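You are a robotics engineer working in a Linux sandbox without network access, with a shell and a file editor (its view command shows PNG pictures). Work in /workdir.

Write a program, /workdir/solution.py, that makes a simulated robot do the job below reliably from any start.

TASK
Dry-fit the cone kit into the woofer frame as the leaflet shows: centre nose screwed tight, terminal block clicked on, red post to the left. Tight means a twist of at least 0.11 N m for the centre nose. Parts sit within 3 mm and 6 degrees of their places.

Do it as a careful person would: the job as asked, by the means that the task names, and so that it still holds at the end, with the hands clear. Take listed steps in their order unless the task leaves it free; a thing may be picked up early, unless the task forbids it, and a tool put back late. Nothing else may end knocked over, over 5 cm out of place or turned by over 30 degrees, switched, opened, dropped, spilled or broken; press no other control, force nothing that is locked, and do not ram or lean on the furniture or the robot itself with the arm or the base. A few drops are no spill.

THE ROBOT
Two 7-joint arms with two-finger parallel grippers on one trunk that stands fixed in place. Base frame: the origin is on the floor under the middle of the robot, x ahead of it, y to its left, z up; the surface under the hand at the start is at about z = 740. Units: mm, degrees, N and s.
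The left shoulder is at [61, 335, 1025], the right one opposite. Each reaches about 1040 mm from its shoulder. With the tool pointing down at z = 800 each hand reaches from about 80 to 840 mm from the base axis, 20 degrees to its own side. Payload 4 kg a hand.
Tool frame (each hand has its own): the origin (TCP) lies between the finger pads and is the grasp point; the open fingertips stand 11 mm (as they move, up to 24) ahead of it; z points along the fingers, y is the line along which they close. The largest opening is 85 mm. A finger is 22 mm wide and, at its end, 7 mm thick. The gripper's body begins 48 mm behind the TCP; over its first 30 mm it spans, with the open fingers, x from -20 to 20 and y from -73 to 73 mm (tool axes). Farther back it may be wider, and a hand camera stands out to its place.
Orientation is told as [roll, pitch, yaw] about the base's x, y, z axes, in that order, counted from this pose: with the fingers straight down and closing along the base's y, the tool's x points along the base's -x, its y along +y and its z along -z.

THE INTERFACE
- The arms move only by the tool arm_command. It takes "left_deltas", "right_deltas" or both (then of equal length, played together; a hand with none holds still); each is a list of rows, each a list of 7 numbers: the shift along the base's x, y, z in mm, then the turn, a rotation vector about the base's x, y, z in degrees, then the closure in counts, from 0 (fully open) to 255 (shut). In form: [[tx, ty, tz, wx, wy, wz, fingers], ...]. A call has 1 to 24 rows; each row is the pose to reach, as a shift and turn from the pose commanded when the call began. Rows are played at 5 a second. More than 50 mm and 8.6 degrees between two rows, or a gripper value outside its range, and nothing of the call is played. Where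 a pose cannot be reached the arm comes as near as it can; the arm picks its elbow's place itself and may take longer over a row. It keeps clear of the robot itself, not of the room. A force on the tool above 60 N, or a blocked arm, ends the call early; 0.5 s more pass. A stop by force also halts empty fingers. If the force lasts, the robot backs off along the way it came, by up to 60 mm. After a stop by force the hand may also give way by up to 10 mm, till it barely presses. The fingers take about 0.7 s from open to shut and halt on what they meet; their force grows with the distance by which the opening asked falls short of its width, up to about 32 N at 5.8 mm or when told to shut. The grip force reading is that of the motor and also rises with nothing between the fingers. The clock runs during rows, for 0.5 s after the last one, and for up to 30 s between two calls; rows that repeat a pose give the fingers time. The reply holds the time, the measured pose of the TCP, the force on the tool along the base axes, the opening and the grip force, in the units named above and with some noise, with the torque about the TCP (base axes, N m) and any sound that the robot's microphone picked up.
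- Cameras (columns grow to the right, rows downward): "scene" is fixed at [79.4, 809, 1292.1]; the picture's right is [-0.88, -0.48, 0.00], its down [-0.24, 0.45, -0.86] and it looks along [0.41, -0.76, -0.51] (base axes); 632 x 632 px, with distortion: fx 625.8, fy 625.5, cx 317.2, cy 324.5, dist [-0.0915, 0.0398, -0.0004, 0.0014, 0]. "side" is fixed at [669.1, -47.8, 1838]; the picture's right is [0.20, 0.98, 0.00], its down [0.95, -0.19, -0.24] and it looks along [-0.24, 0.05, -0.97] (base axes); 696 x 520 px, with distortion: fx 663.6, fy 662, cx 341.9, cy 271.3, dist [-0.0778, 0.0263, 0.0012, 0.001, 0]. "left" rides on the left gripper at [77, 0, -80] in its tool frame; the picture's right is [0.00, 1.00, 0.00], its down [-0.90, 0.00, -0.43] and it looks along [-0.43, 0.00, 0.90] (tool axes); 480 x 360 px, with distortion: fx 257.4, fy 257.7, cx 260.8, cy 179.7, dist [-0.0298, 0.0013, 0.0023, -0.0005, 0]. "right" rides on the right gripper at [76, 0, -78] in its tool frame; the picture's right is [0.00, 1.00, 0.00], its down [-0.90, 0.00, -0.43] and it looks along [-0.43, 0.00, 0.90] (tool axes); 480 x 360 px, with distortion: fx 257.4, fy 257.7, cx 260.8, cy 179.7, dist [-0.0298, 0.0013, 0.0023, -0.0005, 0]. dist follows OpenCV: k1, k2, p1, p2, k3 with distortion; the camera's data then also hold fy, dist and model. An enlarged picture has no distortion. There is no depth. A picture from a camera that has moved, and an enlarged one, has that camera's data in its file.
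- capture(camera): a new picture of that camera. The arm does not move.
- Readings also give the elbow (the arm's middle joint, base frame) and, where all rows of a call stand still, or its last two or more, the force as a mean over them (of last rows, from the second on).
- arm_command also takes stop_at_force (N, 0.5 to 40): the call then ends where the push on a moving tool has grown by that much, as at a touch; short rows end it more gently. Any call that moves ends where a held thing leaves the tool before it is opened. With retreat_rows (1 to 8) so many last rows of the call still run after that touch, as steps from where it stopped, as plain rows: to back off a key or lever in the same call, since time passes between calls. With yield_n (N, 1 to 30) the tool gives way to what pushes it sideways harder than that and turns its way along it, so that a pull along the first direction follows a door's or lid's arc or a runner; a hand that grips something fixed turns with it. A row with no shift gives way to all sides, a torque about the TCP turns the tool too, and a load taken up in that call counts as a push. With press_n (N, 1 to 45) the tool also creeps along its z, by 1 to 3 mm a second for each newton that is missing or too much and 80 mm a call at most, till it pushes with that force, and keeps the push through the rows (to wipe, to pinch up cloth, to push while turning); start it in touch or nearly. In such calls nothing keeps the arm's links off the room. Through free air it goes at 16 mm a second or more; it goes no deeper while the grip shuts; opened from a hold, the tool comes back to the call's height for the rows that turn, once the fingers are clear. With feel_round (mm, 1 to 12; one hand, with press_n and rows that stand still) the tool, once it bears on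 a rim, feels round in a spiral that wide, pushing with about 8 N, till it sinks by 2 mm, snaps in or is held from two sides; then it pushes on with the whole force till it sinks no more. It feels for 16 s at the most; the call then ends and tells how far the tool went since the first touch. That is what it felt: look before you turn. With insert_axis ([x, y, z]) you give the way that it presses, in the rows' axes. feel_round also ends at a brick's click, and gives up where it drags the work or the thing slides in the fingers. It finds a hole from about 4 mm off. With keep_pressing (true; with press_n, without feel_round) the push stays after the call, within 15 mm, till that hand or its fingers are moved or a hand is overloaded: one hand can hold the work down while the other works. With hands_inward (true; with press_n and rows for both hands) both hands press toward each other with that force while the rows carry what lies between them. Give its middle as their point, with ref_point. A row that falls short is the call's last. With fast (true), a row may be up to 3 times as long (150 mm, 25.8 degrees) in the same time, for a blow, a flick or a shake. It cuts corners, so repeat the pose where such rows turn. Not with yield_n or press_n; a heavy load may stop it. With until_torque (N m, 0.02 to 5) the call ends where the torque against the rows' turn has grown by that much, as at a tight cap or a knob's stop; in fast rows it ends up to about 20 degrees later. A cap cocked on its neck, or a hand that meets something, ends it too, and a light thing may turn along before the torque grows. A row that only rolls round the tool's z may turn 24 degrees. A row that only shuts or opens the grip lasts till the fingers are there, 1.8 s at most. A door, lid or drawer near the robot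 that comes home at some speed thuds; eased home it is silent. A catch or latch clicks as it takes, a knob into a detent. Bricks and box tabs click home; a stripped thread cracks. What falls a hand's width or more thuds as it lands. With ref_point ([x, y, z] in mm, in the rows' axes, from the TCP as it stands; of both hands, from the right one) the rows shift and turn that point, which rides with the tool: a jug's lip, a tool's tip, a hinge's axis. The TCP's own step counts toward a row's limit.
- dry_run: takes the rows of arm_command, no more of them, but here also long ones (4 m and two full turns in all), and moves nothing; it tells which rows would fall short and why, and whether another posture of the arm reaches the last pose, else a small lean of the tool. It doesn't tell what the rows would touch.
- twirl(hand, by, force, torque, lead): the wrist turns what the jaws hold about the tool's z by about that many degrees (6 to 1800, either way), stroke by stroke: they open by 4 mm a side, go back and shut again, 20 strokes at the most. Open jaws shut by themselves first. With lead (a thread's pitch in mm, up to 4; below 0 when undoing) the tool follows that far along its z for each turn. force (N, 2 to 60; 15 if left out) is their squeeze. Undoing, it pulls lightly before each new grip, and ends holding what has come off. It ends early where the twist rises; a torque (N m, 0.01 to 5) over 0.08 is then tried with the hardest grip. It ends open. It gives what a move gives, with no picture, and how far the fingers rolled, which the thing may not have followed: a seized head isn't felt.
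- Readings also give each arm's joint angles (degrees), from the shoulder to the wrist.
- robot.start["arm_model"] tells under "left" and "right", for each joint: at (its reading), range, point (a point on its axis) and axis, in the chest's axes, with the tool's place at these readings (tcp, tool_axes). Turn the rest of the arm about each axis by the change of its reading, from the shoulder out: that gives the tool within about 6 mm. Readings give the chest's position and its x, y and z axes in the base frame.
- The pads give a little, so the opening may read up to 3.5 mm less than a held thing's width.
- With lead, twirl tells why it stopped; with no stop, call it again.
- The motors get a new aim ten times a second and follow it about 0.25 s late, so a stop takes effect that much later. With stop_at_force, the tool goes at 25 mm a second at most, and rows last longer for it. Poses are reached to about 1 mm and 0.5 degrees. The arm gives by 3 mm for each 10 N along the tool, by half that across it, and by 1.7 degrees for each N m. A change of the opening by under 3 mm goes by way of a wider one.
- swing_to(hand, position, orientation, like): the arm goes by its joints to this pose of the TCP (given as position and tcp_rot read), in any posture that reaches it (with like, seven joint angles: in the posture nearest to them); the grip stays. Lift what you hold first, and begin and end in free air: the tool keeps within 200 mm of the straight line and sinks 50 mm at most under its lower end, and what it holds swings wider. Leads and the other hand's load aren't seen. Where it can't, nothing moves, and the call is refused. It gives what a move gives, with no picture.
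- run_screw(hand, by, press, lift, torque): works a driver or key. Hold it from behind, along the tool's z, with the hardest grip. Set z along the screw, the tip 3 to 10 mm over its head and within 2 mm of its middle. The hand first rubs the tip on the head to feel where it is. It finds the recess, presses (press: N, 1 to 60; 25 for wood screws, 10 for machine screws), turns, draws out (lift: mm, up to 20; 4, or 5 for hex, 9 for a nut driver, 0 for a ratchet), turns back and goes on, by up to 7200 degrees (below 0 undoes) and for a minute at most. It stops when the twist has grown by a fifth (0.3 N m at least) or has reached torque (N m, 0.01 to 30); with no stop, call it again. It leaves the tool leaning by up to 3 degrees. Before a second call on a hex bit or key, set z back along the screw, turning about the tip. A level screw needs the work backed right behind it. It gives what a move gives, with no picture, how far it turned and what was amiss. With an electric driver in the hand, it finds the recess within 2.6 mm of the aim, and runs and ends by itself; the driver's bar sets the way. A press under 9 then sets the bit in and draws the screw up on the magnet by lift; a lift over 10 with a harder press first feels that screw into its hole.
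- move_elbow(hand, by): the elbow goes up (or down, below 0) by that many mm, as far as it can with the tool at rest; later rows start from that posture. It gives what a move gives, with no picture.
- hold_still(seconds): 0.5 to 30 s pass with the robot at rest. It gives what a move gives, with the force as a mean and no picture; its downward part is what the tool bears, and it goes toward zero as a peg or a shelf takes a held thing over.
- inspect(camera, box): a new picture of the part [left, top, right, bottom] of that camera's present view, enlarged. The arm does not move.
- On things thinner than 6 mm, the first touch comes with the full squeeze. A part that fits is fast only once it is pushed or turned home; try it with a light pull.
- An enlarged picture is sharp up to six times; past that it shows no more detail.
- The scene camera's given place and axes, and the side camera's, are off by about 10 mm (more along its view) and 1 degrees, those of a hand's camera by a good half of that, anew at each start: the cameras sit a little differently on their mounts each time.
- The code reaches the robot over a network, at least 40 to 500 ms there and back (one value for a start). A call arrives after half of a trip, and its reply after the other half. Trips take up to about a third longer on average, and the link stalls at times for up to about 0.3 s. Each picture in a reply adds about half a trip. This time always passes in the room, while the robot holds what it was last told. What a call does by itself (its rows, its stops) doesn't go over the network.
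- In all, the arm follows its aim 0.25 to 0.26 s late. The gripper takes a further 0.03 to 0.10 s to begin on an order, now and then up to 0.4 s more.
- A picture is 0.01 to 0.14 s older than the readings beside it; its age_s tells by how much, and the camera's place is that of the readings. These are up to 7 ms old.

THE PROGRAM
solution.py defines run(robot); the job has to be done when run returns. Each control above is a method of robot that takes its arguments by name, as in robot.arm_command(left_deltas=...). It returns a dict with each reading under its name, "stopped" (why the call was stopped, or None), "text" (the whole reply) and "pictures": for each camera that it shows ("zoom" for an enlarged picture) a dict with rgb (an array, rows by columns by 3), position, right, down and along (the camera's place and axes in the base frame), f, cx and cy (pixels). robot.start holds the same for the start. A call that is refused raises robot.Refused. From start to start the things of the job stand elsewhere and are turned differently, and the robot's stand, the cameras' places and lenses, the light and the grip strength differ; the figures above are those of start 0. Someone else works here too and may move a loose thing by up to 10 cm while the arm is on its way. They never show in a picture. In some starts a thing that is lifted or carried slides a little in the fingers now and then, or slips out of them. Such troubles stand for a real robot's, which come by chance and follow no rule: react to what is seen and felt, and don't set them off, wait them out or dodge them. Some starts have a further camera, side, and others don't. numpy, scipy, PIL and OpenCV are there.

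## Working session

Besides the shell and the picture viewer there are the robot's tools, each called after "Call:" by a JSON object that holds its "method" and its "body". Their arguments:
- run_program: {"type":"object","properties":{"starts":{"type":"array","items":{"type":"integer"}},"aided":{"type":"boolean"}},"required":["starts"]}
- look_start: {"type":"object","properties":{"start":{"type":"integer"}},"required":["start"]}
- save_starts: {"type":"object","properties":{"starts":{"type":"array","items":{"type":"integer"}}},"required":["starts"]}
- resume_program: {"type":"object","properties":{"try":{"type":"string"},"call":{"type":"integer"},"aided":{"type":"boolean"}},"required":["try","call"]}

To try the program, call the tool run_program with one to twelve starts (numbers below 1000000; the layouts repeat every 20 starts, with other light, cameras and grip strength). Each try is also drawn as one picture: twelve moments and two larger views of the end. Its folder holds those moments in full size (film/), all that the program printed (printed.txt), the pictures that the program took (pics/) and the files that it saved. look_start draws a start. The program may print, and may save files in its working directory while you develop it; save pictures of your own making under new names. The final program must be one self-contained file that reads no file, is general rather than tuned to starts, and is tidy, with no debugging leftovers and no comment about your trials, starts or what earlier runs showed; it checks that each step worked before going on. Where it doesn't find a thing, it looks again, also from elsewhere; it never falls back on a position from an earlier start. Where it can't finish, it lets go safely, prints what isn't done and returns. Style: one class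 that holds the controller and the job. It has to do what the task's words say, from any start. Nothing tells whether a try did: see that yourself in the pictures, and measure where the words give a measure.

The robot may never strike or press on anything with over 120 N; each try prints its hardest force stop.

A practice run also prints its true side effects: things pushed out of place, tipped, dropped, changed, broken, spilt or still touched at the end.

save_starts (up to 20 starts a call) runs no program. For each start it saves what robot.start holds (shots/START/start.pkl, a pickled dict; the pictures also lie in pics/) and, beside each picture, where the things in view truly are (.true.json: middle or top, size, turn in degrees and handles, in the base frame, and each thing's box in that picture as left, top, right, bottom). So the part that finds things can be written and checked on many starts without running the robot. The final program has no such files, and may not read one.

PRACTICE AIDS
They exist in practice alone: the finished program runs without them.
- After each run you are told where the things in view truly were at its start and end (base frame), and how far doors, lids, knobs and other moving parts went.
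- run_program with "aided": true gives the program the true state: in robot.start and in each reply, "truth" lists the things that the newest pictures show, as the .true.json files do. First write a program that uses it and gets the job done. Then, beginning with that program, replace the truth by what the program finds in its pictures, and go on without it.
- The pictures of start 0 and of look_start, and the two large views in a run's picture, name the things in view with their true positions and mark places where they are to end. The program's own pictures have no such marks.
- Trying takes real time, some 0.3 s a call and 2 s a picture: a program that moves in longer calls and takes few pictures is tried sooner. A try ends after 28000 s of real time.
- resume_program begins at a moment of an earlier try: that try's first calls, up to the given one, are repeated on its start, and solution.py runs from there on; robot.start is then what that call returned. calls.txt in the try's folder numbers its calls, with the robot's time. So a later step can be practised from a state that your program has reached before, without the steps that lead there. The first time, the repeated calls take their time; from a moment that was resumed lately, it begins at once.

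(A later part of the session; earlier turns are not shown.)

```bash
cd /workdir && sed -n 1,450p src/p3.py
```

```text
# ---------------------------------------------------------------- the hand's shape

SIDE = {"left": 1, "right": -1}
OTHER = {"left": "right", "right": "left"}
WRIST_BEHIND_TCP = 309.5
WRIST_NEAREST, WRIST_FARTHEST = 245.0, 722.0      # from the shoulder
FINGER_HALF_WIDTH = 11.0


def tip_reach(opening):
    """How far the fingertips stand ahead of the TCP."""
    return np.interp(opening, [0, 9, 18, 35, 52, 70, 85], [24.0, 24.4, 24.2, 23.2, 20.6, 16.2, 11.0])


def wrist_of(tool):
    return apply(tool, [0, 0, -WRIST_BEHIND_TCP])


def hand_boxes(opening):
    """The hand in tool axes, as boxes with rounded edges: low corner, high corner and radius."""
    inner, tip, half = opening / 2, tip_reach(opening), FINGER_HALF_WIDTH
    knuckle = max(inner + 31, 55)
    return [((-half, inner, tip - 40), (half, inner + 8, tip), 0),
            ((-half, -inner - 8, tip - 40), (half, -inner, tip), 0),
            ((-18, -inner - 24, -50), (18, inner + 24, tip - 36), 0),
            ((-20, -knuckle, -90), (20, knuckle, -48), 0),
            ((0, 0, -400), (0, 0, -118), 47),
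            ((82, 0, -90), (82, 0, -90), 22),
            ((40, -46, -175), (72, 46, -140), 0),
            ((-62, -20, -135), (-40, 20, -90), 0)]


def clearance(tool, boxes, obstacles):
    """The least distance between boxes that ride on the tool and the obstacles' points."""
    points = apply(np.linalg.inv(tool), obstacles)
    return min(norm(points - np.clip(points, low, high)).min() - radius for low, high, radius in boxes)


def lowest(tool, boxes):
    """The height of the lowest point of boxes that ride on the tool."""
    return tool[2, 3] + min(np.minimum(tool[2, :3] * low, tool[2, :3] * high).sum() - radius
                            for low, high, radius in boxes)


def leaflet_body():
    """Points on the leaning board and on the two open ends of its stand."""
    sheet = cuboid((0, -LEAFLET_HALF_WIDTH, 0), (LEAFLET_SLOPE[0], LEAFLET_HALF_WIDTH, 0), 9.0)
    sheet[:, 2] = sheet[:, 0] * LEAFLET_SLOPE[2] / LEAFLET_SLOPE[0]
    ends = sheet[abs(sheet[:, 1]) == LEAFLET_HALF_WIDTH]
    return np.vstack([sheet, *(ends * [1, 1, share] for share in np.arange(0, 1, 0.1))])


def coordinates(tool, near):
    """A tool pose as x, y, z, yaw, pitch and roll, with the yaw wound to within half a turn of near."""
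    roll, pitch, yaw = Rotation.from_matrix(tool[:3, :3] @ TOOL_DOWN).as_euler("xyz", degrees=True)
    return np.array([*tool[:3, 3], near + wrapped(yaw - near), pitch, roll])


def tool_at(point):
    return tool_pose(point[:3], *point[3:])


def grip_pose(part, yaw, pitch=0.0, roll=0.0):
    """The tool pose, in the part's axes, that grips it at its origin; leaning, the tips keep off the table."""
    tool = tool_pose([0, 0, part.tips], yaw, pitch, roll) @ pose_of([0, 0, -tip_reach(part.width)])
    fingers = hand_boxes(part.width + part.spare)[:2]
    return shifted(tool, max(0, part.tips - 2 - lowest(tool, fingers)) * UP)


def grips_for(part):
    """Ways to grip a part, in its own axes, each with a cost that is zero for the plain ones."""
    if part.closing is None:
        return [(grip_pose(part, yaw), 0) for yaw in range(0, 360, 15)]
    spots = [(np.eye(4), 0)]
    if part is ARC:
        spots += [(pose_of(ARC_MIDDLE * (heading(angle) - [1, 0, 0]), angle), 6 + abs(angle) / 6)
                  for angle in (-24.0, -12.0, 12.0, 24.0)]
    return [(spot @ grip_pose(part, part.closing + flip, pitch, roll), cost + 0.8 * abs(pitch) + 1.7 * abs(roll))
            for spot, cost in spots for flip in (90, -90)
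            for pitch, roll in ((0, 0), (-20, 0), (20, 0), (38, 0), (0, -10), (0, 10))]


def thing(part, pose, quality=1.0):
    return SimpleNamespace(part=part, pose=pose, quality=quality)


def body_of(item):
    return apply(item.pose, item.part.body)


# ---------------------------------------------------------------- the robot and its job

GENTLE, FIRM = 3.0, 7.5                           # by how much the opening falls short: to carry, to push
THREAD_PITCH, THREAD_TURNS = 1.0, 5.9
NOSE_TORQUE, NOSE_TORQUE_ENOUGH = 0.18, 0.13      # N m
SELF_SEATING = (COIL, SPIDER, WOOFER, TREBLE)     # once over the centre post, they drop into their seats


class WooferJob:
    """The controller and the job. A RuntimeError means that the job cannot go on."""

    def __init__(self, robot):
        start = robot.start
        self.robot, self.state = robot, start
        self.aim = {hand: self.reading(hand) for hand in SIDE}
        self.opening = {hand: 85.0 for hand in SIDE}
        self.mount = {hand: np.zeros(6) for hand in SIDE}
        self.balance = {hand: np.ones(3) for hand in SIDE}
        self.camera_seat = {hand: np.linalg.inv(self.tool(hand)) @ self.view_of(hand, start["pictures"][hand]).given
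                            for hand in SIDE}
        self.shoulder = {hand: np.add(start["chest position"], start["arm_model"][hand]["point"][1]) for hand in SIDE}
        self.hand = None            # the hand at work; the other one is parked
        self.load = None            # the part in its fingers, in tool axes
        self.loose = []             # the parts still to be fitted, in the base frame
        self.fitted = []            # the parts in place, in the frame's axes
        self.frame = {}             # the frame's pose as each hand's own readings give it
        self.fixtures = np.zeros((0, 3))
        self.table = None           # the corners of an area that is surely table
        self.bad_grips = []         # hands and tool poses that did not get their part
        self.sounds = ""
        np.set_printoptions(suppress=True, linewidth=200)  #D

    # ------------------------------------------------------------ moving

    def reading(self, hand):
        """The measured tool pose. Its yaw counts whole turns of the wrist, as the last joint tells them."""
        position = np.array(self.state[hand + "_position"], float)
        roll, pitch, yaw = self.state[hand + "_tcp_rot"]
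        forearm = wrist_of(tool_pose(position, yaw, pitch, roll)) - self.state[hand + "_elbow"]
        last_joint = self.state[hand + "_joint angles"][6]
        wound = np.degrees(np.arctan2(forearm[1], forearm[0])) + SIDE[hand] * (180 - last_joint)
        return np.array([*position, wound + wrapped(yaw - wound), pitch, roll])

    def tool(self, hand):
        return tool_at(self.reading(hand))

    def easy_yaw(self, hand, position):
        """The yaw at which the wrist is in the middle of its range; it turns 155 degrees either way."""
        away = position - self.shoulder[hand]
        return np.degrees(np.arctan2(away[1], away[0])) + SIDE[hand] * 174

    def within_reach(self, hand, tool):
        """The tool pose, leaning about its TCP as far as the arm's reach makes necessary."""
        axis = np.cross(tool[:3, 3] - self.shoulder[hand], UP)
        lean = cv2.Rodrigues(np.radians(0.25) * axis / norm(axis))[0]
        tool = tool.copy()
        for _ in range(140):
            reach = norm(wrist_of(tool) - self.shoulder[hand])
            if WRIST_NEAREST <= reach <= WRIST_FARTHEST:
                break
            tool[:3, :3] = (lean if reach > WRIST_FARTHEST else lean.T) @ tool[:3, :3]
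        return tool

    def lean_for(self, hand, tool):
        return tilt_of(np.linalg.inv(tool) @ self.within_reach(hand, tool))

    def merit(self, hand, tool, boxes, obstacles, wish=None):
        """How good a tool pose is: its room up to 20 mm, less the lean and the turn that it takes."""
        leaning, easy = self.within_reach(hand, tool), self.easy_yaw(hand, tool[:3, 3])
        sideways, lean = np.degrees(norm((leaning - tool)[:3, 1:3].T))
        yaw = coordinates(tool, easy)[3]
        turn = abs(yaw - (self.aim[hand][3] if wish is None else wish))
        room = clearance(leaning, boxes, obstacles)
        return (min(room, 20) + 3 * min(room - 4, 0) - 0.01 * turn - 0.3 * lean - 2 * sideways
                - 100 * (abs(yaw - easy) > 156))

    def accept(self, reply):
        self.state = reply
        self.sounds += str(reply.get("heard") or "")

    def play(self, hand, path, **options):
        """Sends one call's rows and follows the commanded pose. True if nothing stopped the call."""
        start = self.aim[hand]
        closure = np.interp(self.opening[hand], [0, 9, 18.3, 35, 52.3, 85], [255, 230, 200, 150, 100, 0])
        turns = [Rotation.from_matrix(tool_at(point)[:3, :3] @ tool_at(start)[:3, :3].T) for point in path]
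        rows = [[*(point - start)[:3], *turn.as_rotvec(degrees=True), closure] for point, turn in zip(path, turns)]
        self.accept(self.robot.arm_command(**{hand + "_deltas": np.array(rows).tolist()}, **options))
        now, way, text = self.reading(hand), path[-1] - start, self.state["text"]
        if "row's line" in text and norm(way[:3]) > 1:
            self.aim[hand] = start + way * ((now - start)[:3] @ way[:3]) / (way[:3] @ way[:3])
        elif self.state["stopped"] or "commanded pose" in text:
            self.aim[hand] = now
            if not options or 'left the tool' in text: print('   STOP', hand, self.state['t'], now.round(1), self.state[hand + '_width'], self.state['stopped'], self.state.get('heard'))  #D
        elif "press_n" in options:
            self.aim[hand] = now - np.append(0.3 * self.state[hand + "_contact_force"][2] * UP, np.zeros(3))
        else:
            at_rest = len(path) > 1 and np.array_equal(path[-1], path[-2])
            self.aim[hand] = path[-1] + at_rest * np.where(abs(now - path[-1]) > 2.5, 1.0, 0.25) * (now - path[-1])
            if at_rest and abs(now - path[-1]).max() > 3.5: print('   OFF', hand, self.state['t'], (now - path[-1]).round(1), self.state[hand + '_joint angles'])  #D
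        self.ext = getattr(self, 'ext', [0, 0]); self.ext = [min(self.ext[0], self.state['right_elbow'][1]), max(self.ext[1], abs(self.state[hand + '_joint angles'][6]))]  #D
        return not self.state["stopped"]

    def raise_elbow(self, hand):
        """Brings the elbow back up where it has swung out to the side, toward a wall for example."""
        axis = wrist_of(self.tool(hand)) - self.shoulder[hand]
        axis /= norm(axis)
        upper_arm = self.state[hand + "_elbow"] - self.shoulder[hand]
        spoke = upper_arm - axis * (upper_arm @ axis)
        highest = norm(spoke) * norm(axis[:2])
        if spoke[2] < min(0.85 * highest, highest - 12):
            e = np.array(self.state[hand + '_elbow'])  #D
            self.accept(self.robot.move_elbow(hand=hand, by=highest - spoke[2] - 3))
            print('   ELBOW', hand, self.state['t'], e, round(highest - spoke[2]), self.state[hand + '_elbow'], (self.reading(hand) - self.aim[hand]).round(1), self.state['stopped'])  #D

    def unflip_wrist(self, hand):
        """Swings the arm back to its first posture, high above the table, if its wrist has flipped over."""
        start = self.robot.start
        if abs(self.state[hand + "_joint angles"][4]) > 115:
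            print('   UNFLIP', hand, self.state['t'], self.state[hand + '_joint angles'])  #D
            self.move(hand, np.array([*self.aim[hand][:2], 1080, self.aim[hand][3], 0, 0]))
            self.accept(self.robot.swing_to(hand=hand, position=start[hand + "_position"],
                                            orientation=start[hand + "_tcp_rot"], like=start[hand + "_joint angles"]))
            self.aim[hand] = self.reading(hand)
            print('   UNFLIPPED', self.state['t'], self.state[hand + '_joint angles'], self.state['stopped'])  #D

    def move(self, hand, goal, step=38.0, rest=1, **options):
        """Goes straight to goal, a tool pose or its coordinates. True if nothing stopped it."""
        start = self.aim[hand]
        goal = coordinates(goal, start[3]) if goal.ndim == 2 else goal
        way = goal - start
        length = max(norm(way[:3]) / step, abs(way[3:]).sum() / 7.8)
        calls = int(max(length / 19, norm(way[:3]) / 340, norm(way[4:]) / 28)) + 1
        count = int(length / calls) + 1
        speeds = np.ones(count) if options or length < 1 else np.array([0.4, *np.ones(count - 1), 0.45, 0.15])
        for call in range(calls):
            if norm((wrist_of(tool_at(goal)) - wrist_of(tool_at(start)))[:2]) > 60:
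                self.raise_elbow(hand)
            shares = (call + np.cumsum(speeds) / speeds.sum()) / calls
            points = [start + share * way for share in shares]
            path = [coordinates(self.within_reach(hand, tool_at(point)), point[3]) for point in points]
            if not self.play(hand, path + path[-1:] * rest * (call == calls - 1), **options):
                return False
        return True

    def settle(self, hand, tool):
        """Goes to a tool pose close by, and again while the arm stands off to the side."""
        for _ in range(3):
            if not self.move(hand, tool, step=10) or norm((self.tool(hand) - tool)[:2, 3]) < 0.7:
                break

    def rise(self, hand, by, **options):
        return self.move(hand, shifted(tool_at(self.aim[hand]), by * UP), **options)

    def set_fingers(self, hand, opening):
        self.opening[hand] = opening
        self.play(hand, [self.aim[hand]])

    def obstacles(self, hand, but=None):
        on_frame = np.vstack([FRAME_BODY, *map(body_of, self.fitted)])
        return np.vstack([self.fixtures, apply(self.frame[hand], on_frame),
                          *(body_of(item) for item in self.loose if item is not but)])

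    def outline_of_hand(self, hand):
        boxes = hand_boxes(max(self.opening[hand], self.state[hand + "_width"]))
        if self.load:
            boxes.append((body_of(self.load).min(0), body_of(self.load).max(0), 0))
        return boxes

    def carrying_height(self, hand, tool):
        """The TCP's height at which the hand, turned like tool, passes over the frame and all on it."""
        top = max([POST_Z, *(body_of(item)[:, 2].max() for item in self.fitted)])
        return self.frame[hand][2, 3] + top + 22 + tool[2, 3] - lowest(tool, self.outline_of_hand(hand))

    def travel(self, hand, tool, rest=2):
        """Goes up, across and down to a tool pose, by the first way that keeps clear of all that is known.

        Below the carrying height it feels its way down. True if it got there.
        """
        self.unflip_wrist(hand)
        goal = coordinates(tool, self.easy_yaw(hand, tool[:3, 3]))
        boxes, obstacles = self.outline_of_hand(hand), self.obstacles(hand)
        floor = max(self.carrying_height(hand, end) for end in (tool, self.tool(hand)))
        best, way = -np.inf, None
        for higher, nearer in ((0, 0), (0, 70), (60, 0), (60, 70), (0, 150), (60, 150), (190, 70)):
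            first, last = (np.array([*end[:2], max(end[2], floor + higher), *end[3:]]) for end in (self.aim[hand], goal))
            detour = [np.array([max(min(end[0], 400), end[0] - nearer), *end[1:]]) for end in (first, last)]
            stops = [first, *detour, last]
            points = np.vstack([np.linspace(a, b, 24 if norm(b - a) else 1) for a, b in zip(stops, stops[1:])])
            room = np.array([clearance(tool_at(point), boxes, obstacles) for point in points])
            if room.min() > best:
                best, way = room.min(), stops
            if room.min() >= min(16, room[0] - 1, room[-1] - 1):
                break
        if best < 16 or higher or nearer: print('   way', higher, nearer, round(best))  #D
        for stop, before in zip(way, [self.aim[hand], *way]):
            if norm(stop - before) > 0.01 and not self.move(hand, stop, rest=rest * (norm(stop - goal) < 0.01)):
                return False
        return way[-1][2] == goal[2] or self.move(hand, goal, step=6, rest=rest, stop_at_force=6)

    def park(self, hand):
        self.opening[hand] = 85.0
        aside = np.clip(self.frame[hand][1, 3] + SIDE[hand] * 400, -420, 420)
        self.travel(hand, tool_pose([400, aside, 1010], SIDE[hand] * 90), rest=0)

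    def take_turn(self, hand):
        """Lets this hand work, with the other one out of the way."""
        if self.hand != hand:
            self.park(OTHER[hand])
            self.hand = hand

    def hand_for(self, position):
        """The hand that reaches this place and the frame with less lean, or else with less ado."""
        def effort(hand):
            away = (self.frame[hand][:3, 3] - self.shoulder[hand]) * [1, 1, 0]
            far_side = self.frame[hand][:3, 3] + ARC_MIDDLE * away / norm(away) + 105 * UP
            misses = sum(each == hand and norm((tool[:3, 3] - position)[:2]) < 40 for each, tool in self.bad_grips)
            return (1000 * self.lean_for(hand, tool_pose(position + 30 * UP)) - SIDE[hand] * position[1]
                    + 300 * self.lean_for(hand, tool_pose(far_side)) + 200 * (hand != self.hand) + 900 * (misses // 2))

        return min(SIDE, key=effort)

    # ------------------------------------------------------------ looking

    def view_of(self, hand, picture):
        return make_view(picture, self.mount[hand], self.balance[hand])

    def zoom(self, hand, box):
        self.zooms = getattr(self, 'zooms', -1) + 1  #D
        reply = self.robot.inspect(camera=hand, box=[int(round(side)) for side in box])
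        self.last_truth = reply.get('truth', [])  #D
        return reply["pictures"]["zoom"]

    def photo(self, hand, points, margin):
        """A view from the hand's camera, enlarged to show the points and so many mm round them."""
        whole = self.view_of(hand, self.robot.start["pictures"][hand])
        whole.pose = nudged(self.tool(hand) @ self.camera_seat[hand], self.mount[hand])
        size = np.array(whole.image.shape[1::-1], float)
        pixels = project(whole, points[:, None] + margin * heading(np.arange(0, 360, 30.0))).reshape(-1, 2)
        low, high = pixels.min(0), pixels.max(0)
        half = size * np.clip(((high - low) / size).max(), 1 / 5, 1) / 2
        spot = np.clip((low + high) / 2, half, size - half)
        return self.view_of(hand, self.zoom(hand, [*(spot - half), *(spot + half)]))

    def look_at(self, hand, point, radius, distance, ahead, aside=0.0, pitch=0.0, yaw=None):
        """Takes the camera to where point lies that far off, so many degrees ahead and aside, for a view."""
        sight = np.array([-np.tan(np.radians(ahead)), np.tan(np.radians(aside)), 1.0])
        offset = distance * sight / norm(sight) + CAMERA_IN_TOOL
        yaw = self.aim[hand][3] if yaw is None else yaw
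        self.opening[hand], obstacles = 85.0, self.obstacles(hand)
        tools = [tool_pose(point, yaw + turn, pitch) @ pose_of(-offset) for turn in np.arange(-180, 180, 15)]
        self.travel(hand, max(tools, key=lambda tool: self.merit(hand, tool, hand_boxes(85), obstacles, yaw)))
        return self.photo(hand, point[None], radius)

    def shade(self, hand, behind_load=False):
        """A test for points that the fingers, and if asked their load, hide from the camera."""
        tool, width = self.tool(hand), self.state[hand + "_width"]
        to_tool = np.linalg.inv(tool)

        def hidden(view, points):
            shares = np.linspace(0, 0.8, 60)[:, None, None]
            x, y, z = np.moveaxis(apply(to_tool, points + shares * (view.pose[:3, 3] - points)), -1, 0)
            back = tip_reach(width) - z
            covered = ((abs(x) < 12.5 + 8 * (back > 36)) & (back > -1.5) & (abs(y) < width / 2 + 10 + 0.6 * back)
                       & (abs(y) > (width / 2 - 1) * (back < 45))).any(0)
            return covered | behind(view, points, apply(tool, body_of(self.load))) if behind_load else covered

        return hidden

    def survey(self):
        """Views of the whole table: each hand looks from its own side and from the middle."""
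        views = {}
        for hand in SIDE:
            self.opening[hand] = 85.0
            self.rise(hand, max(0, 1000 - self.aim[hand][2]), rest=0)
            self.move(hand, np.array([500, SIDE[hand] * 310, 1110, SIDE[hand] * 90, 0, 0]), rest=2)
        for hand in SIDE:
            pictures = []
            for aside in (310, 30):
                self.move(hand, np.array([500, SIDE[hand] * aside, 1110, SIDE[hand] * 90, 0, 0]), rest=2)
                pictures += [self.zoom(hand, box) for box in ((0, 0, 330, 250), (150, 0, 480, 250))]
            if hand == "left":
                self.move(hand, np.array([400, 400, 1050, 90, 0, 0]), rest=0)
            table = [plan_view(view, np.array([500, view.pose[1, 3], TABLE_Z]), 130, 6)
                     for view in (self.view_of(hand, picture) for picture in pictures)]
            self.balance[hand] *= TABLE_RGB / np.median(np.vstack([colours[seen] for colours, _, seen in table]), 0)
            views[hand] = [self.view_of(hand, picture) for picture in pictures]
        self.hand = "right"
        return views

    def calibrate_hand(self, hand):
        """Finds how the hand's camera is mounted, from views of the empty frame. True if they agree."""
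        self.take_turn(hand)
        views, sightings, middle = [], [], self.frame[hand][:3, 3]
        for yaw, distance, ahead, aside, pitch in ((70, 260, 14, -20, 0), (60, 210, 14, 20, 22), (150, 260, 14, 20, 0),
                                                   (210, 210, 14, -18, -10), (125, 165, 18, 0, 0)):
            view = self.look_at(hand, middle + RIM_Z * UP, 115, distance, ahead, aside, pitch, SIDE[hand] * yaw)
            pose, quality = find_frame(view, middle, 36, EMPTY_FRAME, np.arange(0.86, 1.15, 0.04))
            self.qs = getattr(self, 'qs', []) + [round(float(quality), 2)]  #D
            if quality > 0.3:
                views.append(view)
                sightings.append(pose)
        if len(views) < 4:
            return False
        mount, frame, error = calibrate(views, sightings)
        print('MOUNT', hand, mount.round(2).tolist(), 'FRAME', frame[:3, 3].round(2).tolist(), round(yaw_of(frame), 2), round(error, 3), self.qs[-5:])  #D
        if error < 0.6:
            self.mount[hand], self.frame[hand] = mount, frame
        return error < 0.6

    def missing(self, part):
        known = sum(item.part.name == part.name for item in self.loose + self.fitted)
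        return sum(step.name == part.name for step in STEPS) - known

    def note_parts(self, views, kinds):
        """Adds parts of these kinds that rest on the table to the loose ones, the best matches first."""
        frame = self.frame[self.hand][:3, 3]
        found = [thing(part, pose, quality * part.trust) for part in kinds for view in views
                 for pose, quality in find_parts(view, part, frame[2]) if quality > 0.45]
        for item in sorted(found, key=lambda item: (item.part.name == NOSE.name, -item.quality)):
            spot, points = item.pose[:3, 3], body_of(item)[::4, None, :2]
            taken = any(norm(other.pose[:3, 3] - spot) < 12 or norm(points - body_of(other)[:, :2]).min() < 1.5
                        for other in self.loose)
            if self.missing(item.part) and not taken and norm(spot - frame) > 55 and abs(spot[1] - frame[1]) < 530:
                self.loose.append(item)

    def get_bearings(self):
        """Finds the frame and the leaflet, calibrates both cameras and lists the parts."""
        for _ in range(3):
            views = self.survey()
            both = views["left"] + views["right"]
            frame, quality = max((find_frame(view, np.array([500, 0, TABLE_Z]), 240, EMPTY_FRAME, (0.96, 1.0, 1.04))
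                                  for view in both), key=lambda fit: fit[1])
            frame[2, 3] = TABLE_Z
            self.frame = {hand: frame for hand in SIDE}
            leaflet = find_leaflet(both, frame)
            if leaflet is not None:
                self.fixtures = apply(leaflet, leaflet_body())
            if quality > 0.35 and all(self.calibrate_hand(hand) for hand in ("right", "left")):
                break
        else:
            raise RuntimeError("the frame was not found")
        for hand in SIDE:
            for view in views[hand]:
                view.pose = nudged(view.given, self.mount[hand])
        self.note_parts(both, KIT.values())
        self.table = cv2.convexHull(np.float32(self.obstacles(self.hand)[len(self.fixtures):, :2]))
        print('LOOSE', self.state['t'], [(i.part.name[:6], *i.pose[:2, 3].round().astype(int).tolist(), round(float(i.quality), 2)) for i in self.loose], leaflet is not None and leaflet[:2, 3].round())  #D

    def frame_model(self):
        """The frame as it looks now. The treble cone, once held by the nose, makes up for the rim that arcs hide."""
        clamped = [ring(TREBLE.radius, TREBLE.seat + TREBLE.height, -LIGHT, count=96)
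                   for item in self.fitted if item.part is NOSE]
        covers = [body_of(item) for item in self.fitted if item.pose[2, 3] > TREBLE.seat]
        return shape([FRAME.edges, *clamped], covers=covers)

    def update_frame(self, hand, pose):
        change = pose[:3, 3] - self.frame[hand][:3, 3]
        self.frame = {each: pose_of(self.frame[each][:3, 3] + change, yaw_of(pose)) for each in SIDE}
```

```bash
cd /workdir && sed -n 451,900p src/p3.py
```

```text
    def see_frame(self, hand, turn=0):
        """Measures the frame anew with the empty hand, looking round for it if it has moved. Gives the view.

        The tab is kept to a side of the picture, where it shows best.
        """
        yaw = self.aim[hand][3] + turn
        yaw += wrapped(2 * (yaw_of(self.frame[hand]) + 90 - yaw)) / 2
        for attempt in range(4):
            if attempt:
                middle = self.frame[hand][:3, 3]
                view = self.look_at(hand, middle + RIM_Z * UP, 220, 320, 15, yaw=yaw + 90 * (attempt - 1))
                pose, quality = find_frame(view, middle, 130, self.frame_model(), yaws=range(-42, 43, 6))
                print('   wide frame', pose[:3, 3].round(1), yaw_of(pose).round(1), quality, self.picno('wide'))  #D
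                if quality > 0.4:
                    self.update_frame(hand, pose)
            view = self.look_at(hand, self.frame[hand][:3, 3] + RIM_Z * UP, 112, 230, 15, yaw=yaw)
            fits = [fit_model(view, self.frame_model(), self.frame[hand] @ pose_of([0, 0, 0], twist),
                              [4, 4, 0, 0, 0, 3], hidden=self.shade(hand)) for twist in (0, -4, 4, -9, 9)]
            pose, quality = max(fits, key=lambda fit: fit[1] - 0.02 * abs(yaw_of(fit[0]) - yaw_of(self.frame[hand])))
            self.dbg = f'frame q{quality:.2f} {(pose[:2, 3] - self.frame[hand][:2, 3]).round(1)} {yaw_of(pose):.1f}'  #D
            if quality > 0.45:
                self.update_frame(hand, pose)
                return view
            print('   ', self.dbg, self.picno('noframe'))  #D
        raise RuntimeError("the frame was lost from sight")

    def measure_frame(self, hand):
        """Sees where the frame stands under the load. False if it is not about where it was."""
        view = self.photo(hand, apply(self.frame[hand], [RIM_Z * UP]), 110)
        pose, quality = best_fit(view, self.frame_model(), round_about(self.frame[hand], 2), [1.5, 1.5, 0, 0, 0, 0.3],
                                 (2, 1, 0.6), self.shade(hand, behind_load=True))
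        print(f'   frame q{quality:.2f}', (pose[:2, 3] - self.frame[hand][:2, 3]).round(1), round(yaw_of(pose) - yaw_of(self.frame[hand]), 1), 'yaw', round(self.aim[hand][3]), self.picno('frame'))  #D
        if quality > 0.38:
            self.update_frame(hand, pose)
        return quality > 0.38

    def sits_in(self, view, item):
        """Whether a view of the frame shows the part in its place."""
        part, start = item.part, self.frame[self.hand] @ item.pose
        pose, quality = best_fit(view, part.fitted_model, round_about(start, 2),
                                 [2, 2, 0, 0, 0, 0 if part.closing is None else 2], (2, 1, 0.6), self.shade(self.hand))
        o = np.linalg.inv(start) @ pose; print(f'   check {part.name[:6]} q{quality:.2f}', o[:2, 3].round(1), round(yaw_of(o), 1), has_colour(view, part, pose), self.dbg, self.picno('check'))  #D
        return quality > 0.4 and norm((pose - start)[:2, 3]) < 3.2 and has_colour(view, part, pose)

    def astray(self, items):
        """Those of the fitted parts that are not seen in their places, from one side or the other."""
        for turn in (0, 180):
            if items:
                view = self.see_frame(self.hand, turn)
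                items = [item for item in items if not self.sits_in(view, item)]
        return items

    def note_perched(self, part):
        """Adds a part to the loose ones if it has come to rest on the frame, in or over its place."""
        view, frame = self.see_frame(self.hand), self.frame[self.hand]
        starts = [nudged(frame @ shifted(place, rise * UP), np.array([0, 0, 0, *tilt[:2], 0]))
                  for place in self.places_for(part) for rise in np.arange(0, part.entry - place[2, 3] + 6, 6)
                  for tilt in (np.zeros(3), *(12 * heading(np.arange(0, 360, 90.0))))]
        pose, quality = best_fit(view, part.model, starts, [4, 4, 4, 8, 8, 0 if part.closing is None else 6],
                                 (5, 3, 1.5, 0.8, 0.6), self.shade(self.hand))
        print(f'   perched q{quality:.2f}', (np.linalg.inv(self.frame[self.hand]) @ pose)[:3, 3].round(1), tilt_of(pose).round(1), self.picno('perched'))  #D
        if quality > 0.55 and has_colour(view, part, pose):
            self.loose.append(thing(part, pose, quality))

    def search(self, part, spots):
        """Looks for a part, standing or fallen: round the spots where it has been, on the frame and all over."""
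        kinds = [part, *(each for each in FALLEN if each.name == part.name)]
        for side in (-120, 120, 0):
            for spot in spots:
                if self.missing(part):
                    point = np.array([*spot[:2], self.frame[self.hand][2, 3]])
                    hand = self.hand_for(point)
                    self.take_turn(hand)
                    yaw = self.easy_yaw(hand, point) + SIDE[hand] * side
                    self.note_parts([self.look_at(hand, point, 170, 340, 13, yaw=yaw)], kinds)
                    print('   search', part.name, spot.round(), [(i.pose[:2, 3].round(), round(yaw_of(i.pose)), [k is i.part for k in kinds].index(True), round(float(i.quality), 2)) for i in self.loose if i.part.name == part.name], self.picno('search'))  #D
            if self.missing(part) and side != -120:
                views = self.survey()
                self.loose = []
                self.note_parts(views["left"] + views["right"], [*KIT.values(), *kinds[1:]])
                print('   search all', part.name, [(i.pose[:2, 3].round(), [k is i.part for k in kinds].index(True), round(float(i.quality), 2)) for i in self.loose if i.part.name == part.name], self.picno('search'))  #D
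            if self.missing(part) and spots:
                self.note_perched(part)

    # ------------------------------------------------------------ picking up and putting down

    def holding(self, hand):
        width = self.state[hand + "_width"]
        return (abs(width - self.load.part.width) < 3.6 and width > self.opening[hand] + 1.2
                and "left the tool" not in (self.state["stopped"] or ""))

    def squeeze(self, hand, by):
        """Sets how hard the load is held. True if it is."""
        self.set_fingers(hand, self.load.part.width - by)
        print('   squeeze', by, self.state[hand + '_width'], self.state[hand + '_grip_force'], end='')  #D
        return self.holding(hand)

    def best_grip(self, hand, item):
        """The grip, in the part's axes, with most room among those not yet tried in vain; and its merit."""
        boxes, obstacles = hand_boxes(item.part.width + item.part.spare), self.obstacles(hand, item)
        obstacles = obstacles[norm((obstacles - item.pose[:3, 3])[:, :2]) < 330]
        rated = []
        for grip, cost in grips_for(item.part):
            tool = item.pose @ grip
            tries = sum(norm((tool - bad)[:3, 3]) < 8 and tool[:3, 0] @ bad[:3, 0] > 0.8 for _, bad in self.bad_grips)
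            sight = norm((apply(tool, 0.7 * CAMERA_IN_TOOL) - self.frame[hand][:3, 3])[:2])
            cost += 12 * tries + 7 * (sight < RIM_RADIUS + 0.7 * item.part.radius)
            rated.append((grip, self.merit(hand, tool, boxes, np.vstack([obstacles, np.zeros(3)])) - cost))
        return max(rated, key=lambda pair: pair[1])

    def is_perched(self, item):
        return item.pose[2, 3] > self.frame[self.hand][2, 3] + 5

    def pick(self, hand, item):
        """Grips a part and makes it the load. False if it is not where it was thought to be, or not caught."""
        part, (grip, _) = item.part, self.best_grip(hand, item)
        self.opening[hand], over = part.width + part.spare, part.height - part.tips
        room = clearance(item.pose @ grip, hand_boxes(self.opening[hand]), self.obstacles(hand, item))  #D
        self.bad_grips.append((hand, item.pose @ grip))
        if not self.travel(hand, shifted(item.pose @ grip, (over + 12) * UP)):
            print('   no way', self.reading(hand).round(1), self.state['stopped'])  #D
            return False
        view, perched = self.photo(hand, body_of(item), 20), self.is_perched(item)
        spread = [8, 8, 2 * perched, 3 * perched, 3 * perched, 0 if part.closing is None else 8]
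        pose, quality = best_fit(view, part.model, round_about(item.pose, 4), spread, hidden=self.shade(hand))
        print(part.name, hand, 't', self.state['t'], 'at', self.aim[hand].round(), 'grip', coordinates(grip, 0).round(), 'room', round(room), f'look q{quality:.2f}', (pose[:2, 3] - item.pose[:2, 3]).round(1), self.picno('look'))  #D
        if quality < 0.45:
            return False
        self.move(hand, shifted(pose @ grip, (over + 4) * UP), step=10, rest=0)
        self.move(hand, pose @ grip, step=5, stop_at_force=4)
        if norm(self.reading(hand)[:3] - (pose @ grip)[:3, 3]) > 3:
            print('   blocked', self.reading(hand).round(1), (pose @ grip)[:3, 3].round(1), self.state['stopped'])  #D
            return False
        if not self.grip(hand, part, pose):
            print('   not held', self.state[hand + '_width'], self.state[hand + '_grip_force'])  #D
            return False
        self.bad_grips.pop()
        return True

    def grip(self, hand, part, pose):
        """Makes the part at that pose the load; the fingers centre it and square it up. True if they hold it."""
        held, tips = np.linalg.inv(self.tool(hand)) @ pose, tip_reach(part.width) * UP
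        held = pose_of(tips, roll=np.degrees(np.arcsin(held[1, 2])) * np.sign(held[2, 2])) @ shifted(held, -tips)
        aside = held[1, 3] + (np.sign(held[1, 0]) - held[1, 0]) * ARC_MIDDLE * (part is ARC)
        self.load = thing(part, shifted(held, [0, -aside, 0]))
        return self.squeeze(hand, GENTLE)

    def measure_load(self, hand):
        """Sees where the part lies between the fingers. False if it is not seen at its depth and lean."""
        part, tool = self.load.part, self.tool(hand)
        view, turn = self.photo(hand, apply(tool, body_of(self.load)), 8), 0 if part.closing is None else 3
        starts = [tool @ pose_of([shift, 0, 0], yaw) for shift in (0, -2, 2, -4, 4, -6, 6) for yaw in {0, -turn, turn}]
        model, hidden = placed(part.model, self.load.pose), self.shade(hand)
        fits = [fit_model(view, model, start, [2, 2, 0, 0, 0, turn], (2, 1, 0.6), hidden) for start in starts]
        pose, quality = max(fits, key=lambda fit: fit[1] - 0.025 * norm((fit[0] - tool)[:3, 3]))
        print('   hand', self.state[hand + '_width'], f'q{quality:.2f}', (np.linalg.inv(tool) @ pose)[:2, 3].round(1), yaw_of(np.linalg.inv(tool) @ pose).round(1), self.true_load(hand, pose @ self.load.pose), self.picno('hand'))  #D
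        if quality > 0.45:
            self.load.pose = np.linalg.inv(tool) @ pose @ self.load.pose
        return quality > 0.45

    def true_load(self, hand, pose):  #D
        b = apply(pose, self.load.part.body); c = apply(pose, (self.load.part.body.min(0) + self.load.part.body.max(0)) / 2)  #D
        ts = [t for t in self.last_truth if t['name'] == self.load.part.name and norm(t['centre'] - c) < 40]  #D
        return [f"true {(self.tool(hand)[:3, :3].T @ (t['centre'] - c)).round(0)} tilt {t['tilt']}" for t in ts[:1]]  #D

    def let_go(self, hand):
        """Opens the fingers by as much as there is room for and draws them up."""
        if self.load:
            part, self.load = self.load.part, None
            self.set_fingers(hand, part.width + min(part.spare, 8))
        self.rise(hand, max(0, self.carrying_height(hand, self.tool(hand)) - self.aim[hand][2]), step=25, rest=0)

    def free_spot(self, hand, grips):
        """A pose on the table where the load has room, and so has the hand in each of these grips.

        The arm leans its hand best when it is well stretched and the wrist swings sideways, toward the other arm.
        """
        part, obstacles, leans = self.load.part, self.obstacles(hand), len(grips) > 1
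        corners, table_z = self.table[:, 0], self.frame[hand][2, 3]
        spots = [spot for spot in cuboid((*corners.min(0), table_z), (*corners.max(0), table_z), 25)
                 if cv2.pointPolygonTest(self.table, spot[:2].tolist(), True) > min(part.radius, 45)]

        def appeal(spot):
            both_reach = all(self.lean_for(each, tool_pose(spot + 30 * UP)) < 0.1 for each in SIDE)
            room = min(norm((obstacles - spot)[:, :2]).min() - part.radius, 90)
            stretch = norm((spot - self.shoulder[hand])[:2])
            awkward = max(stretch - 580, 0) + leans * (max(460 - stretch, 0) + max(SIDE[hand] * spot[1] - 230, 0))
            return room + 30 * both_reach - 0.05 * norm((spot - self.aim[hand][:3])[:2]) - 0.3 * awkward

        def merit(pose):
            inward = SIDE[hand] * np.cross(pose[:3, 3] - self.shoulder[hand], UP)
            swing = sum(wrist_of(pose @ grip) - pose[:3, 3] for grip in grips) @ inward / norm(inward)
            return (min(self.merit(hand, pose @ grip, hand_boxes(part.width + part.spare), obstacles)
                        - 10 * self.lean_for(hand, pose @ grip) for grip in grips)
                    + 0.3 * appeal(pose[:3, 3]) + 0.4 * swing * leans)

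        poses = [pose_of(spot, yaw) for spot in sorted(spots, key=appeal)[-30:] for yaw in range(0, 360, 30)]
        return max(poses, key=merit)

    def touch_down(self, hand, tool):
        """Lowers the load onto the table, with the tool at about that pose, and opens. True if it got there."""
        self.move(hand, shifted(tool, -6 * UP), step=2.5, stop_at_force=2.5)
        print('   down', self.state['t'], (self.reading(hand) - coordinates(tool, self.aim[hand][3])).round(1), self.state[hand + '_joint angles'], self.state[hand + '_width'], (self.state['stopped'] or '')[:60])  #D
        landed = self.holding(hand) and self.reading(hand)[2] < tool[2, 3] + 5
        part, self.load = self.load.part, None
        self.set_fingers(hand, part.width + part.spare)
        return landed

    def set_down(self, hand):
        """Puts the load on a free spot of the table. A part that had fallen over is tipped back up there.

        For that the fingers grip it anew, leaning toward its top, and swing over.
        """
        part, grips = self.load.part, [np.linalg.inv(self.load.pose)]
        self.opening[hand] = part.width - GENTLE
        if part.righted is not None:
            facing_top = grips[0][0, 0] > 0
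            regrip = grip_pose(part, 180, 55 - tilt_of(part.righted)) if facing_top else grip_pose(part, 0, 55)
            grips += [regrip, part.righted @ regrip]
        spot = self.free_spot(hand, grips)
        tools = [spot @ grip for grip in grips]
        print('   set down', spot[:3, 3].round(), yaw_of(spot).round(), [coordinates(g, 0).round() for g in grips], self.state['t'])  #D
        landed = self.travel(hand, shifted(tools[0], 15 * UP), rest=0) and self.touch_down(hand, tools[0])
        if landed and part.righted is not None:
            self.move(hand, shifted(tools[1], 5 * UP), step=5, rest=0)
            self.move(hand, tools[1], step=2.5, stop_at_force=4)
            if self.grip(hand, part, spot) and self.rise(hand, 35, step=15, rest=0):
                self.move(hand, shifted(tools[2], 22 * UP))
                self.touch_down(hand, tools[2])
        self.let_go(hand)

    # ------------------------------------------------------------ fitting

    def places_for(self, part):
        """The poses, in the frame's axes, that are still free for this part."""
        if part is ARC:
            slots = [pose_of(ARC_MIDDLE * heading(angle) + ARC.seat * UP, angle) for angle in (0.0, 90.0, 180.0, 270.0)]
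            return [slot for slot in slots if not any(np.allclose(slot, item.pose) for item in self.fitted)]
        if part is BLOCK:
            return [pose_of([-PIN_RADIUS, 0, BLOCK.seat])]
        return [pose_of([0, 0, NOSE_TIGHT_Z if part is NOSE else part.seat])]

    def tool_for(self, hand, place, height):
        """The tool pose that holds the load over its place, with its foot that high above the table."""
        return shifted(self.frame[hand] @ place, (height - place[2, 3]) * UP) @ np.linalg.inv(self.load.pose)

    def foot_height(self, hand):
        return (self.tool(hand) @ self.load.pose)[2, 3] - self.frame[hand][2, 3]

    def best_place(self, hand):
        """The place that the hand brings its load to most easily; None if it can't, holding it as it does."""
        part, obstacles = self.load.part, np.vstack([self.fixtures, np.zeros(3)])
        turns = range(0, 360, 15) if part.closing is None else [0]
        places = [place @ pose_of([0, 0, 0], turn) for place in self.places_for(part) for turn in turns]
        tools = [self.tool_for(hand, place, part.entry) for place in places]
        merits = [self.merit(hand, tool, self.outline_of_hand(hand), obstacles) - 20 * self.lean_for(hand, tool)
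                  for tool in tools]
        best = int(np.argmax(merits))
        return places[best] if merits[best] > -10 and self.load.pose[2, 2] < -np.cos(np.radians(7)) else None

    def find_way_in(self, hand, place):
        """Starts the load into its place. Where it meets an edge it is lifted and tried at the likeliest other spot.

        The block is pressed at each try, until it clicks. True if the load has gone in.
        """
        part, self.sounds = self.load.part, ""
        spots = np.stack(np.meshgrid(*[np.arange(-3.5, 3.6, 0.25)] * 2, [0.0]), -1)[:, :, 0]
        belief = np.exp(-0.5 * (norm(spots) / 1.3) ** 2)
        for _ in range(12):
            chance = gaussian_filter(belief, 2.6 * part.play, mode="constant")
            goal = place @ pose_of(spots[np.unravel_index(chance.argmax(), chance.shape)])
            self.settle(hand, self.tool_for(hand, goal, part.entry + 2.5))
            self.move(hand, self.tool_for(hand, goal, max(part.inside - 2, part.seat - 3)), step=1.2, stop_at_force=2)
            print('   probe', (np.linalg.inv(place) @ goal)[:2, 3].round(1), self.load_offset(hand, place), self.state[hand + '_width'], self.sounds)  #D
            if part is BLOCK and self.holding(hand):
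                self.play(hand, [self.aim[hand]] * 6, press_n=10)
                print('   press', round(self.foot_height(hand), 1), self.sounds)  #D
            if not self.holding(hand):
                return False
            if self.foot_height(hand) < part.inside or part is BLOCK and "snap" in self.sounds:
                return part is not BLOCK or "snap" in self.sounds
            tried = np.linalg.inv(self.frame[hand] @ place) @ self.tool(hand) @ self.load.pose
            belief[norm((spots - tried[:3, 3])[..., :2]) < part.play] *= 0.15
        return False

    def slide_home(self, hand, place):
        """Lowers a round part along the centre post. True if it rests at the height of its seat."""
        part = self.load.part
        start = min(part.seat + 7, part.inside - 1)
        for attempt in range(4):
            if self.foot_height(hand) > start + 3:
                self.move(hand, self.tool_for(hand, place, start), step=5, rest=0, stop_at_force=4)
            if self.holding(hand):
                self.settle(hand, self.tool_for(hand, place, start))
                self.move(hand, self.tool_for(hand, place, part.seat - 4), step=1.5, stop_at_force=2.5 + 1.5 * attempt)
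            print('   lower', self.load_offset(hand, place), self.state[hand + '_width'], self.sounds)  #D
            if not self.holding(hand) or self.foot_height(hand) < part.seat + 1.8:
                break
        return self.holding(hand) and self.foot_height(hand) < part.seat + 2.8

    def slide_to_lip(self, hand, place):
        """Eases an arc outward until it touches the lip of the rim. True if it is still held."""
        self.move(hand, shifted(self.tool(hand), 0.8 * UP), rest=0)
        self.move(hand, shifted(self.tool(hand), 3 * (self.frame[hand] @ place)[:3, 0]), step=0.3, stop_at_force=1.5)
        print('   lip', self.load_offset(hand, place), self.state[hand + '_contact_force'], bool(self.state['stopped']))  #D
        return self.holding(hand)

    def load_offset(self, hand, place):  #D
        o = np.linalg.inv(self.frame[hand] @ place) @ self.tool(hand) @ self.load.pose  #D
        return [*o[:2, 3].round(1).tolist(), round(float(yaw_of(o)), 1), round(float(self.foot_height(hand)), 1)]  #D

    def twirl(self, hand, by):
        """Turns the nose on its thread. Gives how far the fingers rolled."""
        self.accept(self.robot.twirl(hand=hand, by=by, force=20, torque=0.14, lead=np.sign(by) * THREAD_PITCH))
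        self.aim[hand], self.opening[hand] = self.reading(hand), self.state[hand + "_width"]
        print('   twirl', self.state['t'], self.state['fingers rolled'], self.aim[hand].round(1), round(self.foot_height(hand), 1), self.state['stopped'])  #D
        return abs(self.state["fingers rolled"])

    def screw_tight(self, hand):
        """Turns the nose down its thread and tightens it. False if it jammed at the start and was undone."""
        def on_axis(yaw):
            foot = max(NOSE.seat - THREAD_PITCH * rolled / 360, NOSE_TIGHT_Z)
            return np.array([*apply(self.frame[hand], (foot + NOSE.tips + tip_reach(NOSE.width)) * UP), yaw, 0, 0])

        rolled = 0.0
        if abs(self.load.pose[0, 3]) > 1.5:
            self.set_fingers(hand, NOSE.width + 8)
            self.move(hand, on_axis(self.aim[hand][3]), step=5)
        for _ in range(8):
            rolled += self.twirl(hand, 720)
            if self.state["stopped"] and rolled > 0.8 * THREAD_TURNS * 360:
                break
            self.move(hand, on_axis(self.aim[hand][3]))
        easy = self.easy_yaw(hand, self.aim[hand][:3])
        self.move(hand, on_axis(easy + np.clip(self.aim[hand][3] - easy, -110, 140)))
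        if rolled < 0.8 * THREAD_TURNS * 360:
            self.twirl(hand, -min(rolled + 180, 1800))
            self.squeeze(hand, FIRM)
            return False
        self.set_fingers(hand, 0)
        self.play(hand, [self.aim[hand]] * 4, press_n=8)
        for _ in range(3):
            before = self.aim[hand][3]  #D
            self.play(hand, [self.aim[hand] - [0, 0, 0, 0.5 * min(row, 18), 0, 0] for row in range(1, 25)],
                      until_torque=NOSE_TORQUE)
            print('   tighten', round(self.aim[hand][3] - before, 1), self.state[hand + '_moment'], self.state[hand + '_width'], round(self.foot_height(hand), 1), (self.state['stopped'] or '')[:70], self.sounds)  #D
            if "torque grew" in (self.state["stopped"] or "") or self.state[hand + "_moment"][2] > NOSE_TORQUE_ENOUGH:
                return True
        self.let_go(hand)
        raise RuntimeError("the centre nose does not get tight")

    def insert(self, hand, place):
        """Carries the load over its place and fits it. False if it is lost, has slid or won't go in."""
        part = self.load.part
        return (self.travel(hand, self.tool_for(hand, place, part.entry + 14)) and self.squeeze(hand, FIRM)
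                and self.measure_load(hand) and self.measure_frame(hand)
                and self.move(hand, self.tool_for(hand, place, part.entry + 2.5), step=4, rest=0, stop_at_force=3)
                and self.find_way_in(hand, place)
                and (part.closing is not None or self.slide_home(hand, place))
                and (part is not ARC or self.slide_to_lip(hand, place))
                and (part is not NOSE or self.screw_tight(hand)))

    def withdraw(self, hand):
        """Draws the load up and clear of the frame. False if it is stuck there or no longer held."""
        by = POST_Z + 14 - self.foot_height(hand) if self.holding(hand) else 0
        return (by < 3 or self.rise(hand, by, step=4, rest=0, stop_at_force=7)) and self.holding(hand)

    def choose(self, part):
        """Of the loose parts of this kind, the one that is easiest to pick up."""
        def ease(item):
            hand = self.hand_for(item.pose[:3, 3])
            return min(self.best_grip(hand, item)[1], 15) + 3 * (hand == self.hand) + 100 * self.is_perched(item)

        items = [item for item in self.loose if item.part.name == part.name]
        if not items:
            raise RuntimeError(f"the {part.name} was not found")
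        return max(items, key=ease)

    def fit_part(self, part, spots=()):
        """One step of the leaflet, begun anew when the part has been moved, has slipped or won't go in."""
        for _ in range(10):
            self.search(part, spots)
            item = self.choose(part)
            hand = self.hand_for(item.pose[:3, 3])
            self.take_turn(hand)
            picked, spots = self.pick(hand, item), [item.pose[:3, 3]]
            self.loose = [other for other in self.loose if other is not item]
            place = self.best_place(hand) if picked and item.part is part and not self.is_perched(item) else None
            done = place is not None and self.insert(hand, place)
            on_frame = place is not None or self.is_perched(item)
            if picked and not done and (not on_frame or self.withdraw(hand)):
                self.set_down(hand)
                spots = [self.reading(hand)[:3], *spots]
                if place is not None:
                    self.see_frame(hand)
                self.truths(part.name, 'MOVED')  #D
                continue
            stuck = picked and not done and self.holding(hand)
            self.let_go(hand)
            spots.append(self.reading(hand)[:3])
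            if place is not None and (done or part in SELF_SEATING or stuck and part is BLOCK):
                self.fitted.append(thing(part, place))
                seated = not self.astray(self.fitted[-1:])
                self.truths(part.name, (done, seated))  #D
                if seated:
                    return
                self.fitted.pop()
            else: self.truths(part.name, 'MISSED')  #D
        raise RuntimeError(f"the {part.name} could not be fitted")

    def picno(self, tag=''):  #D
        h = self.hand  #D
        self.log = getattr(self, 'log', []) + [dict(tag=tag, n=self.zooms, hand=h, tool=self.tool(h), width=self.state[h + '_width'], mount=self.mount[h], balance=self.balance[h], frame=self.frame[h], load=self.load and (self.load.part.name, self.load.pose), fitted=[(i.part.name, i.pose) for i in self.fitted])]  #D
        __import__('pickle').dump(self.log, open('log.pkl', 'wb'))  #D
        return '#%d' % self.zooms  #D

    def truths(self, name, tag):  #D
        good = tag == (True, True)  #D
        r = self.state if good or 'truth' not in self.robot.start else self.robot.capture(camera='scene')  #D
        f = self.frame[self.hand][:2, 3]  #D
        print('   =>', tag if isinstance(tag, str) else tuple(map(bool, tag)), self.state['t'], [(t['name'][:6], *map(int, t['centre']), int(t['yaw']), t['tilt']) for t in r.get('truth', []) if t['name'] == name and (not good or norm(t['centre'][:2] - f) < 110)], np.round(self.ext))  #D

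    def run(self):
        try:
            self.get_bearings()
            for part in STEPS:
                self.fit_part(part)
            for item in self.astray([item for item in self.fitted if item.part in (ARC, BLOCK)]):
                self.fitted = [other for other in self.fitted if other is not item]
                self.fit_part(item.part, [self.frame[self.hand][:3, 3]])
            print("The woofer is dry-fitted.")
        except (RuntimeError, self.robot.Refused) as trouble:
            left = [part.name for part in STEPS]
            for item in self.fitted:
                left.remove(item.part.name)
            print(f"Stopped: {trouble}. Not done: {', '.join(left)}.")
        if self.load and self.withdraw(self.hand):
            self.set_down(self.hand)
        if self.frame:
            self.let_go(self.hand)
            self.park(self.hand)


def run(robot):
    WooferJob(robot).run()
```

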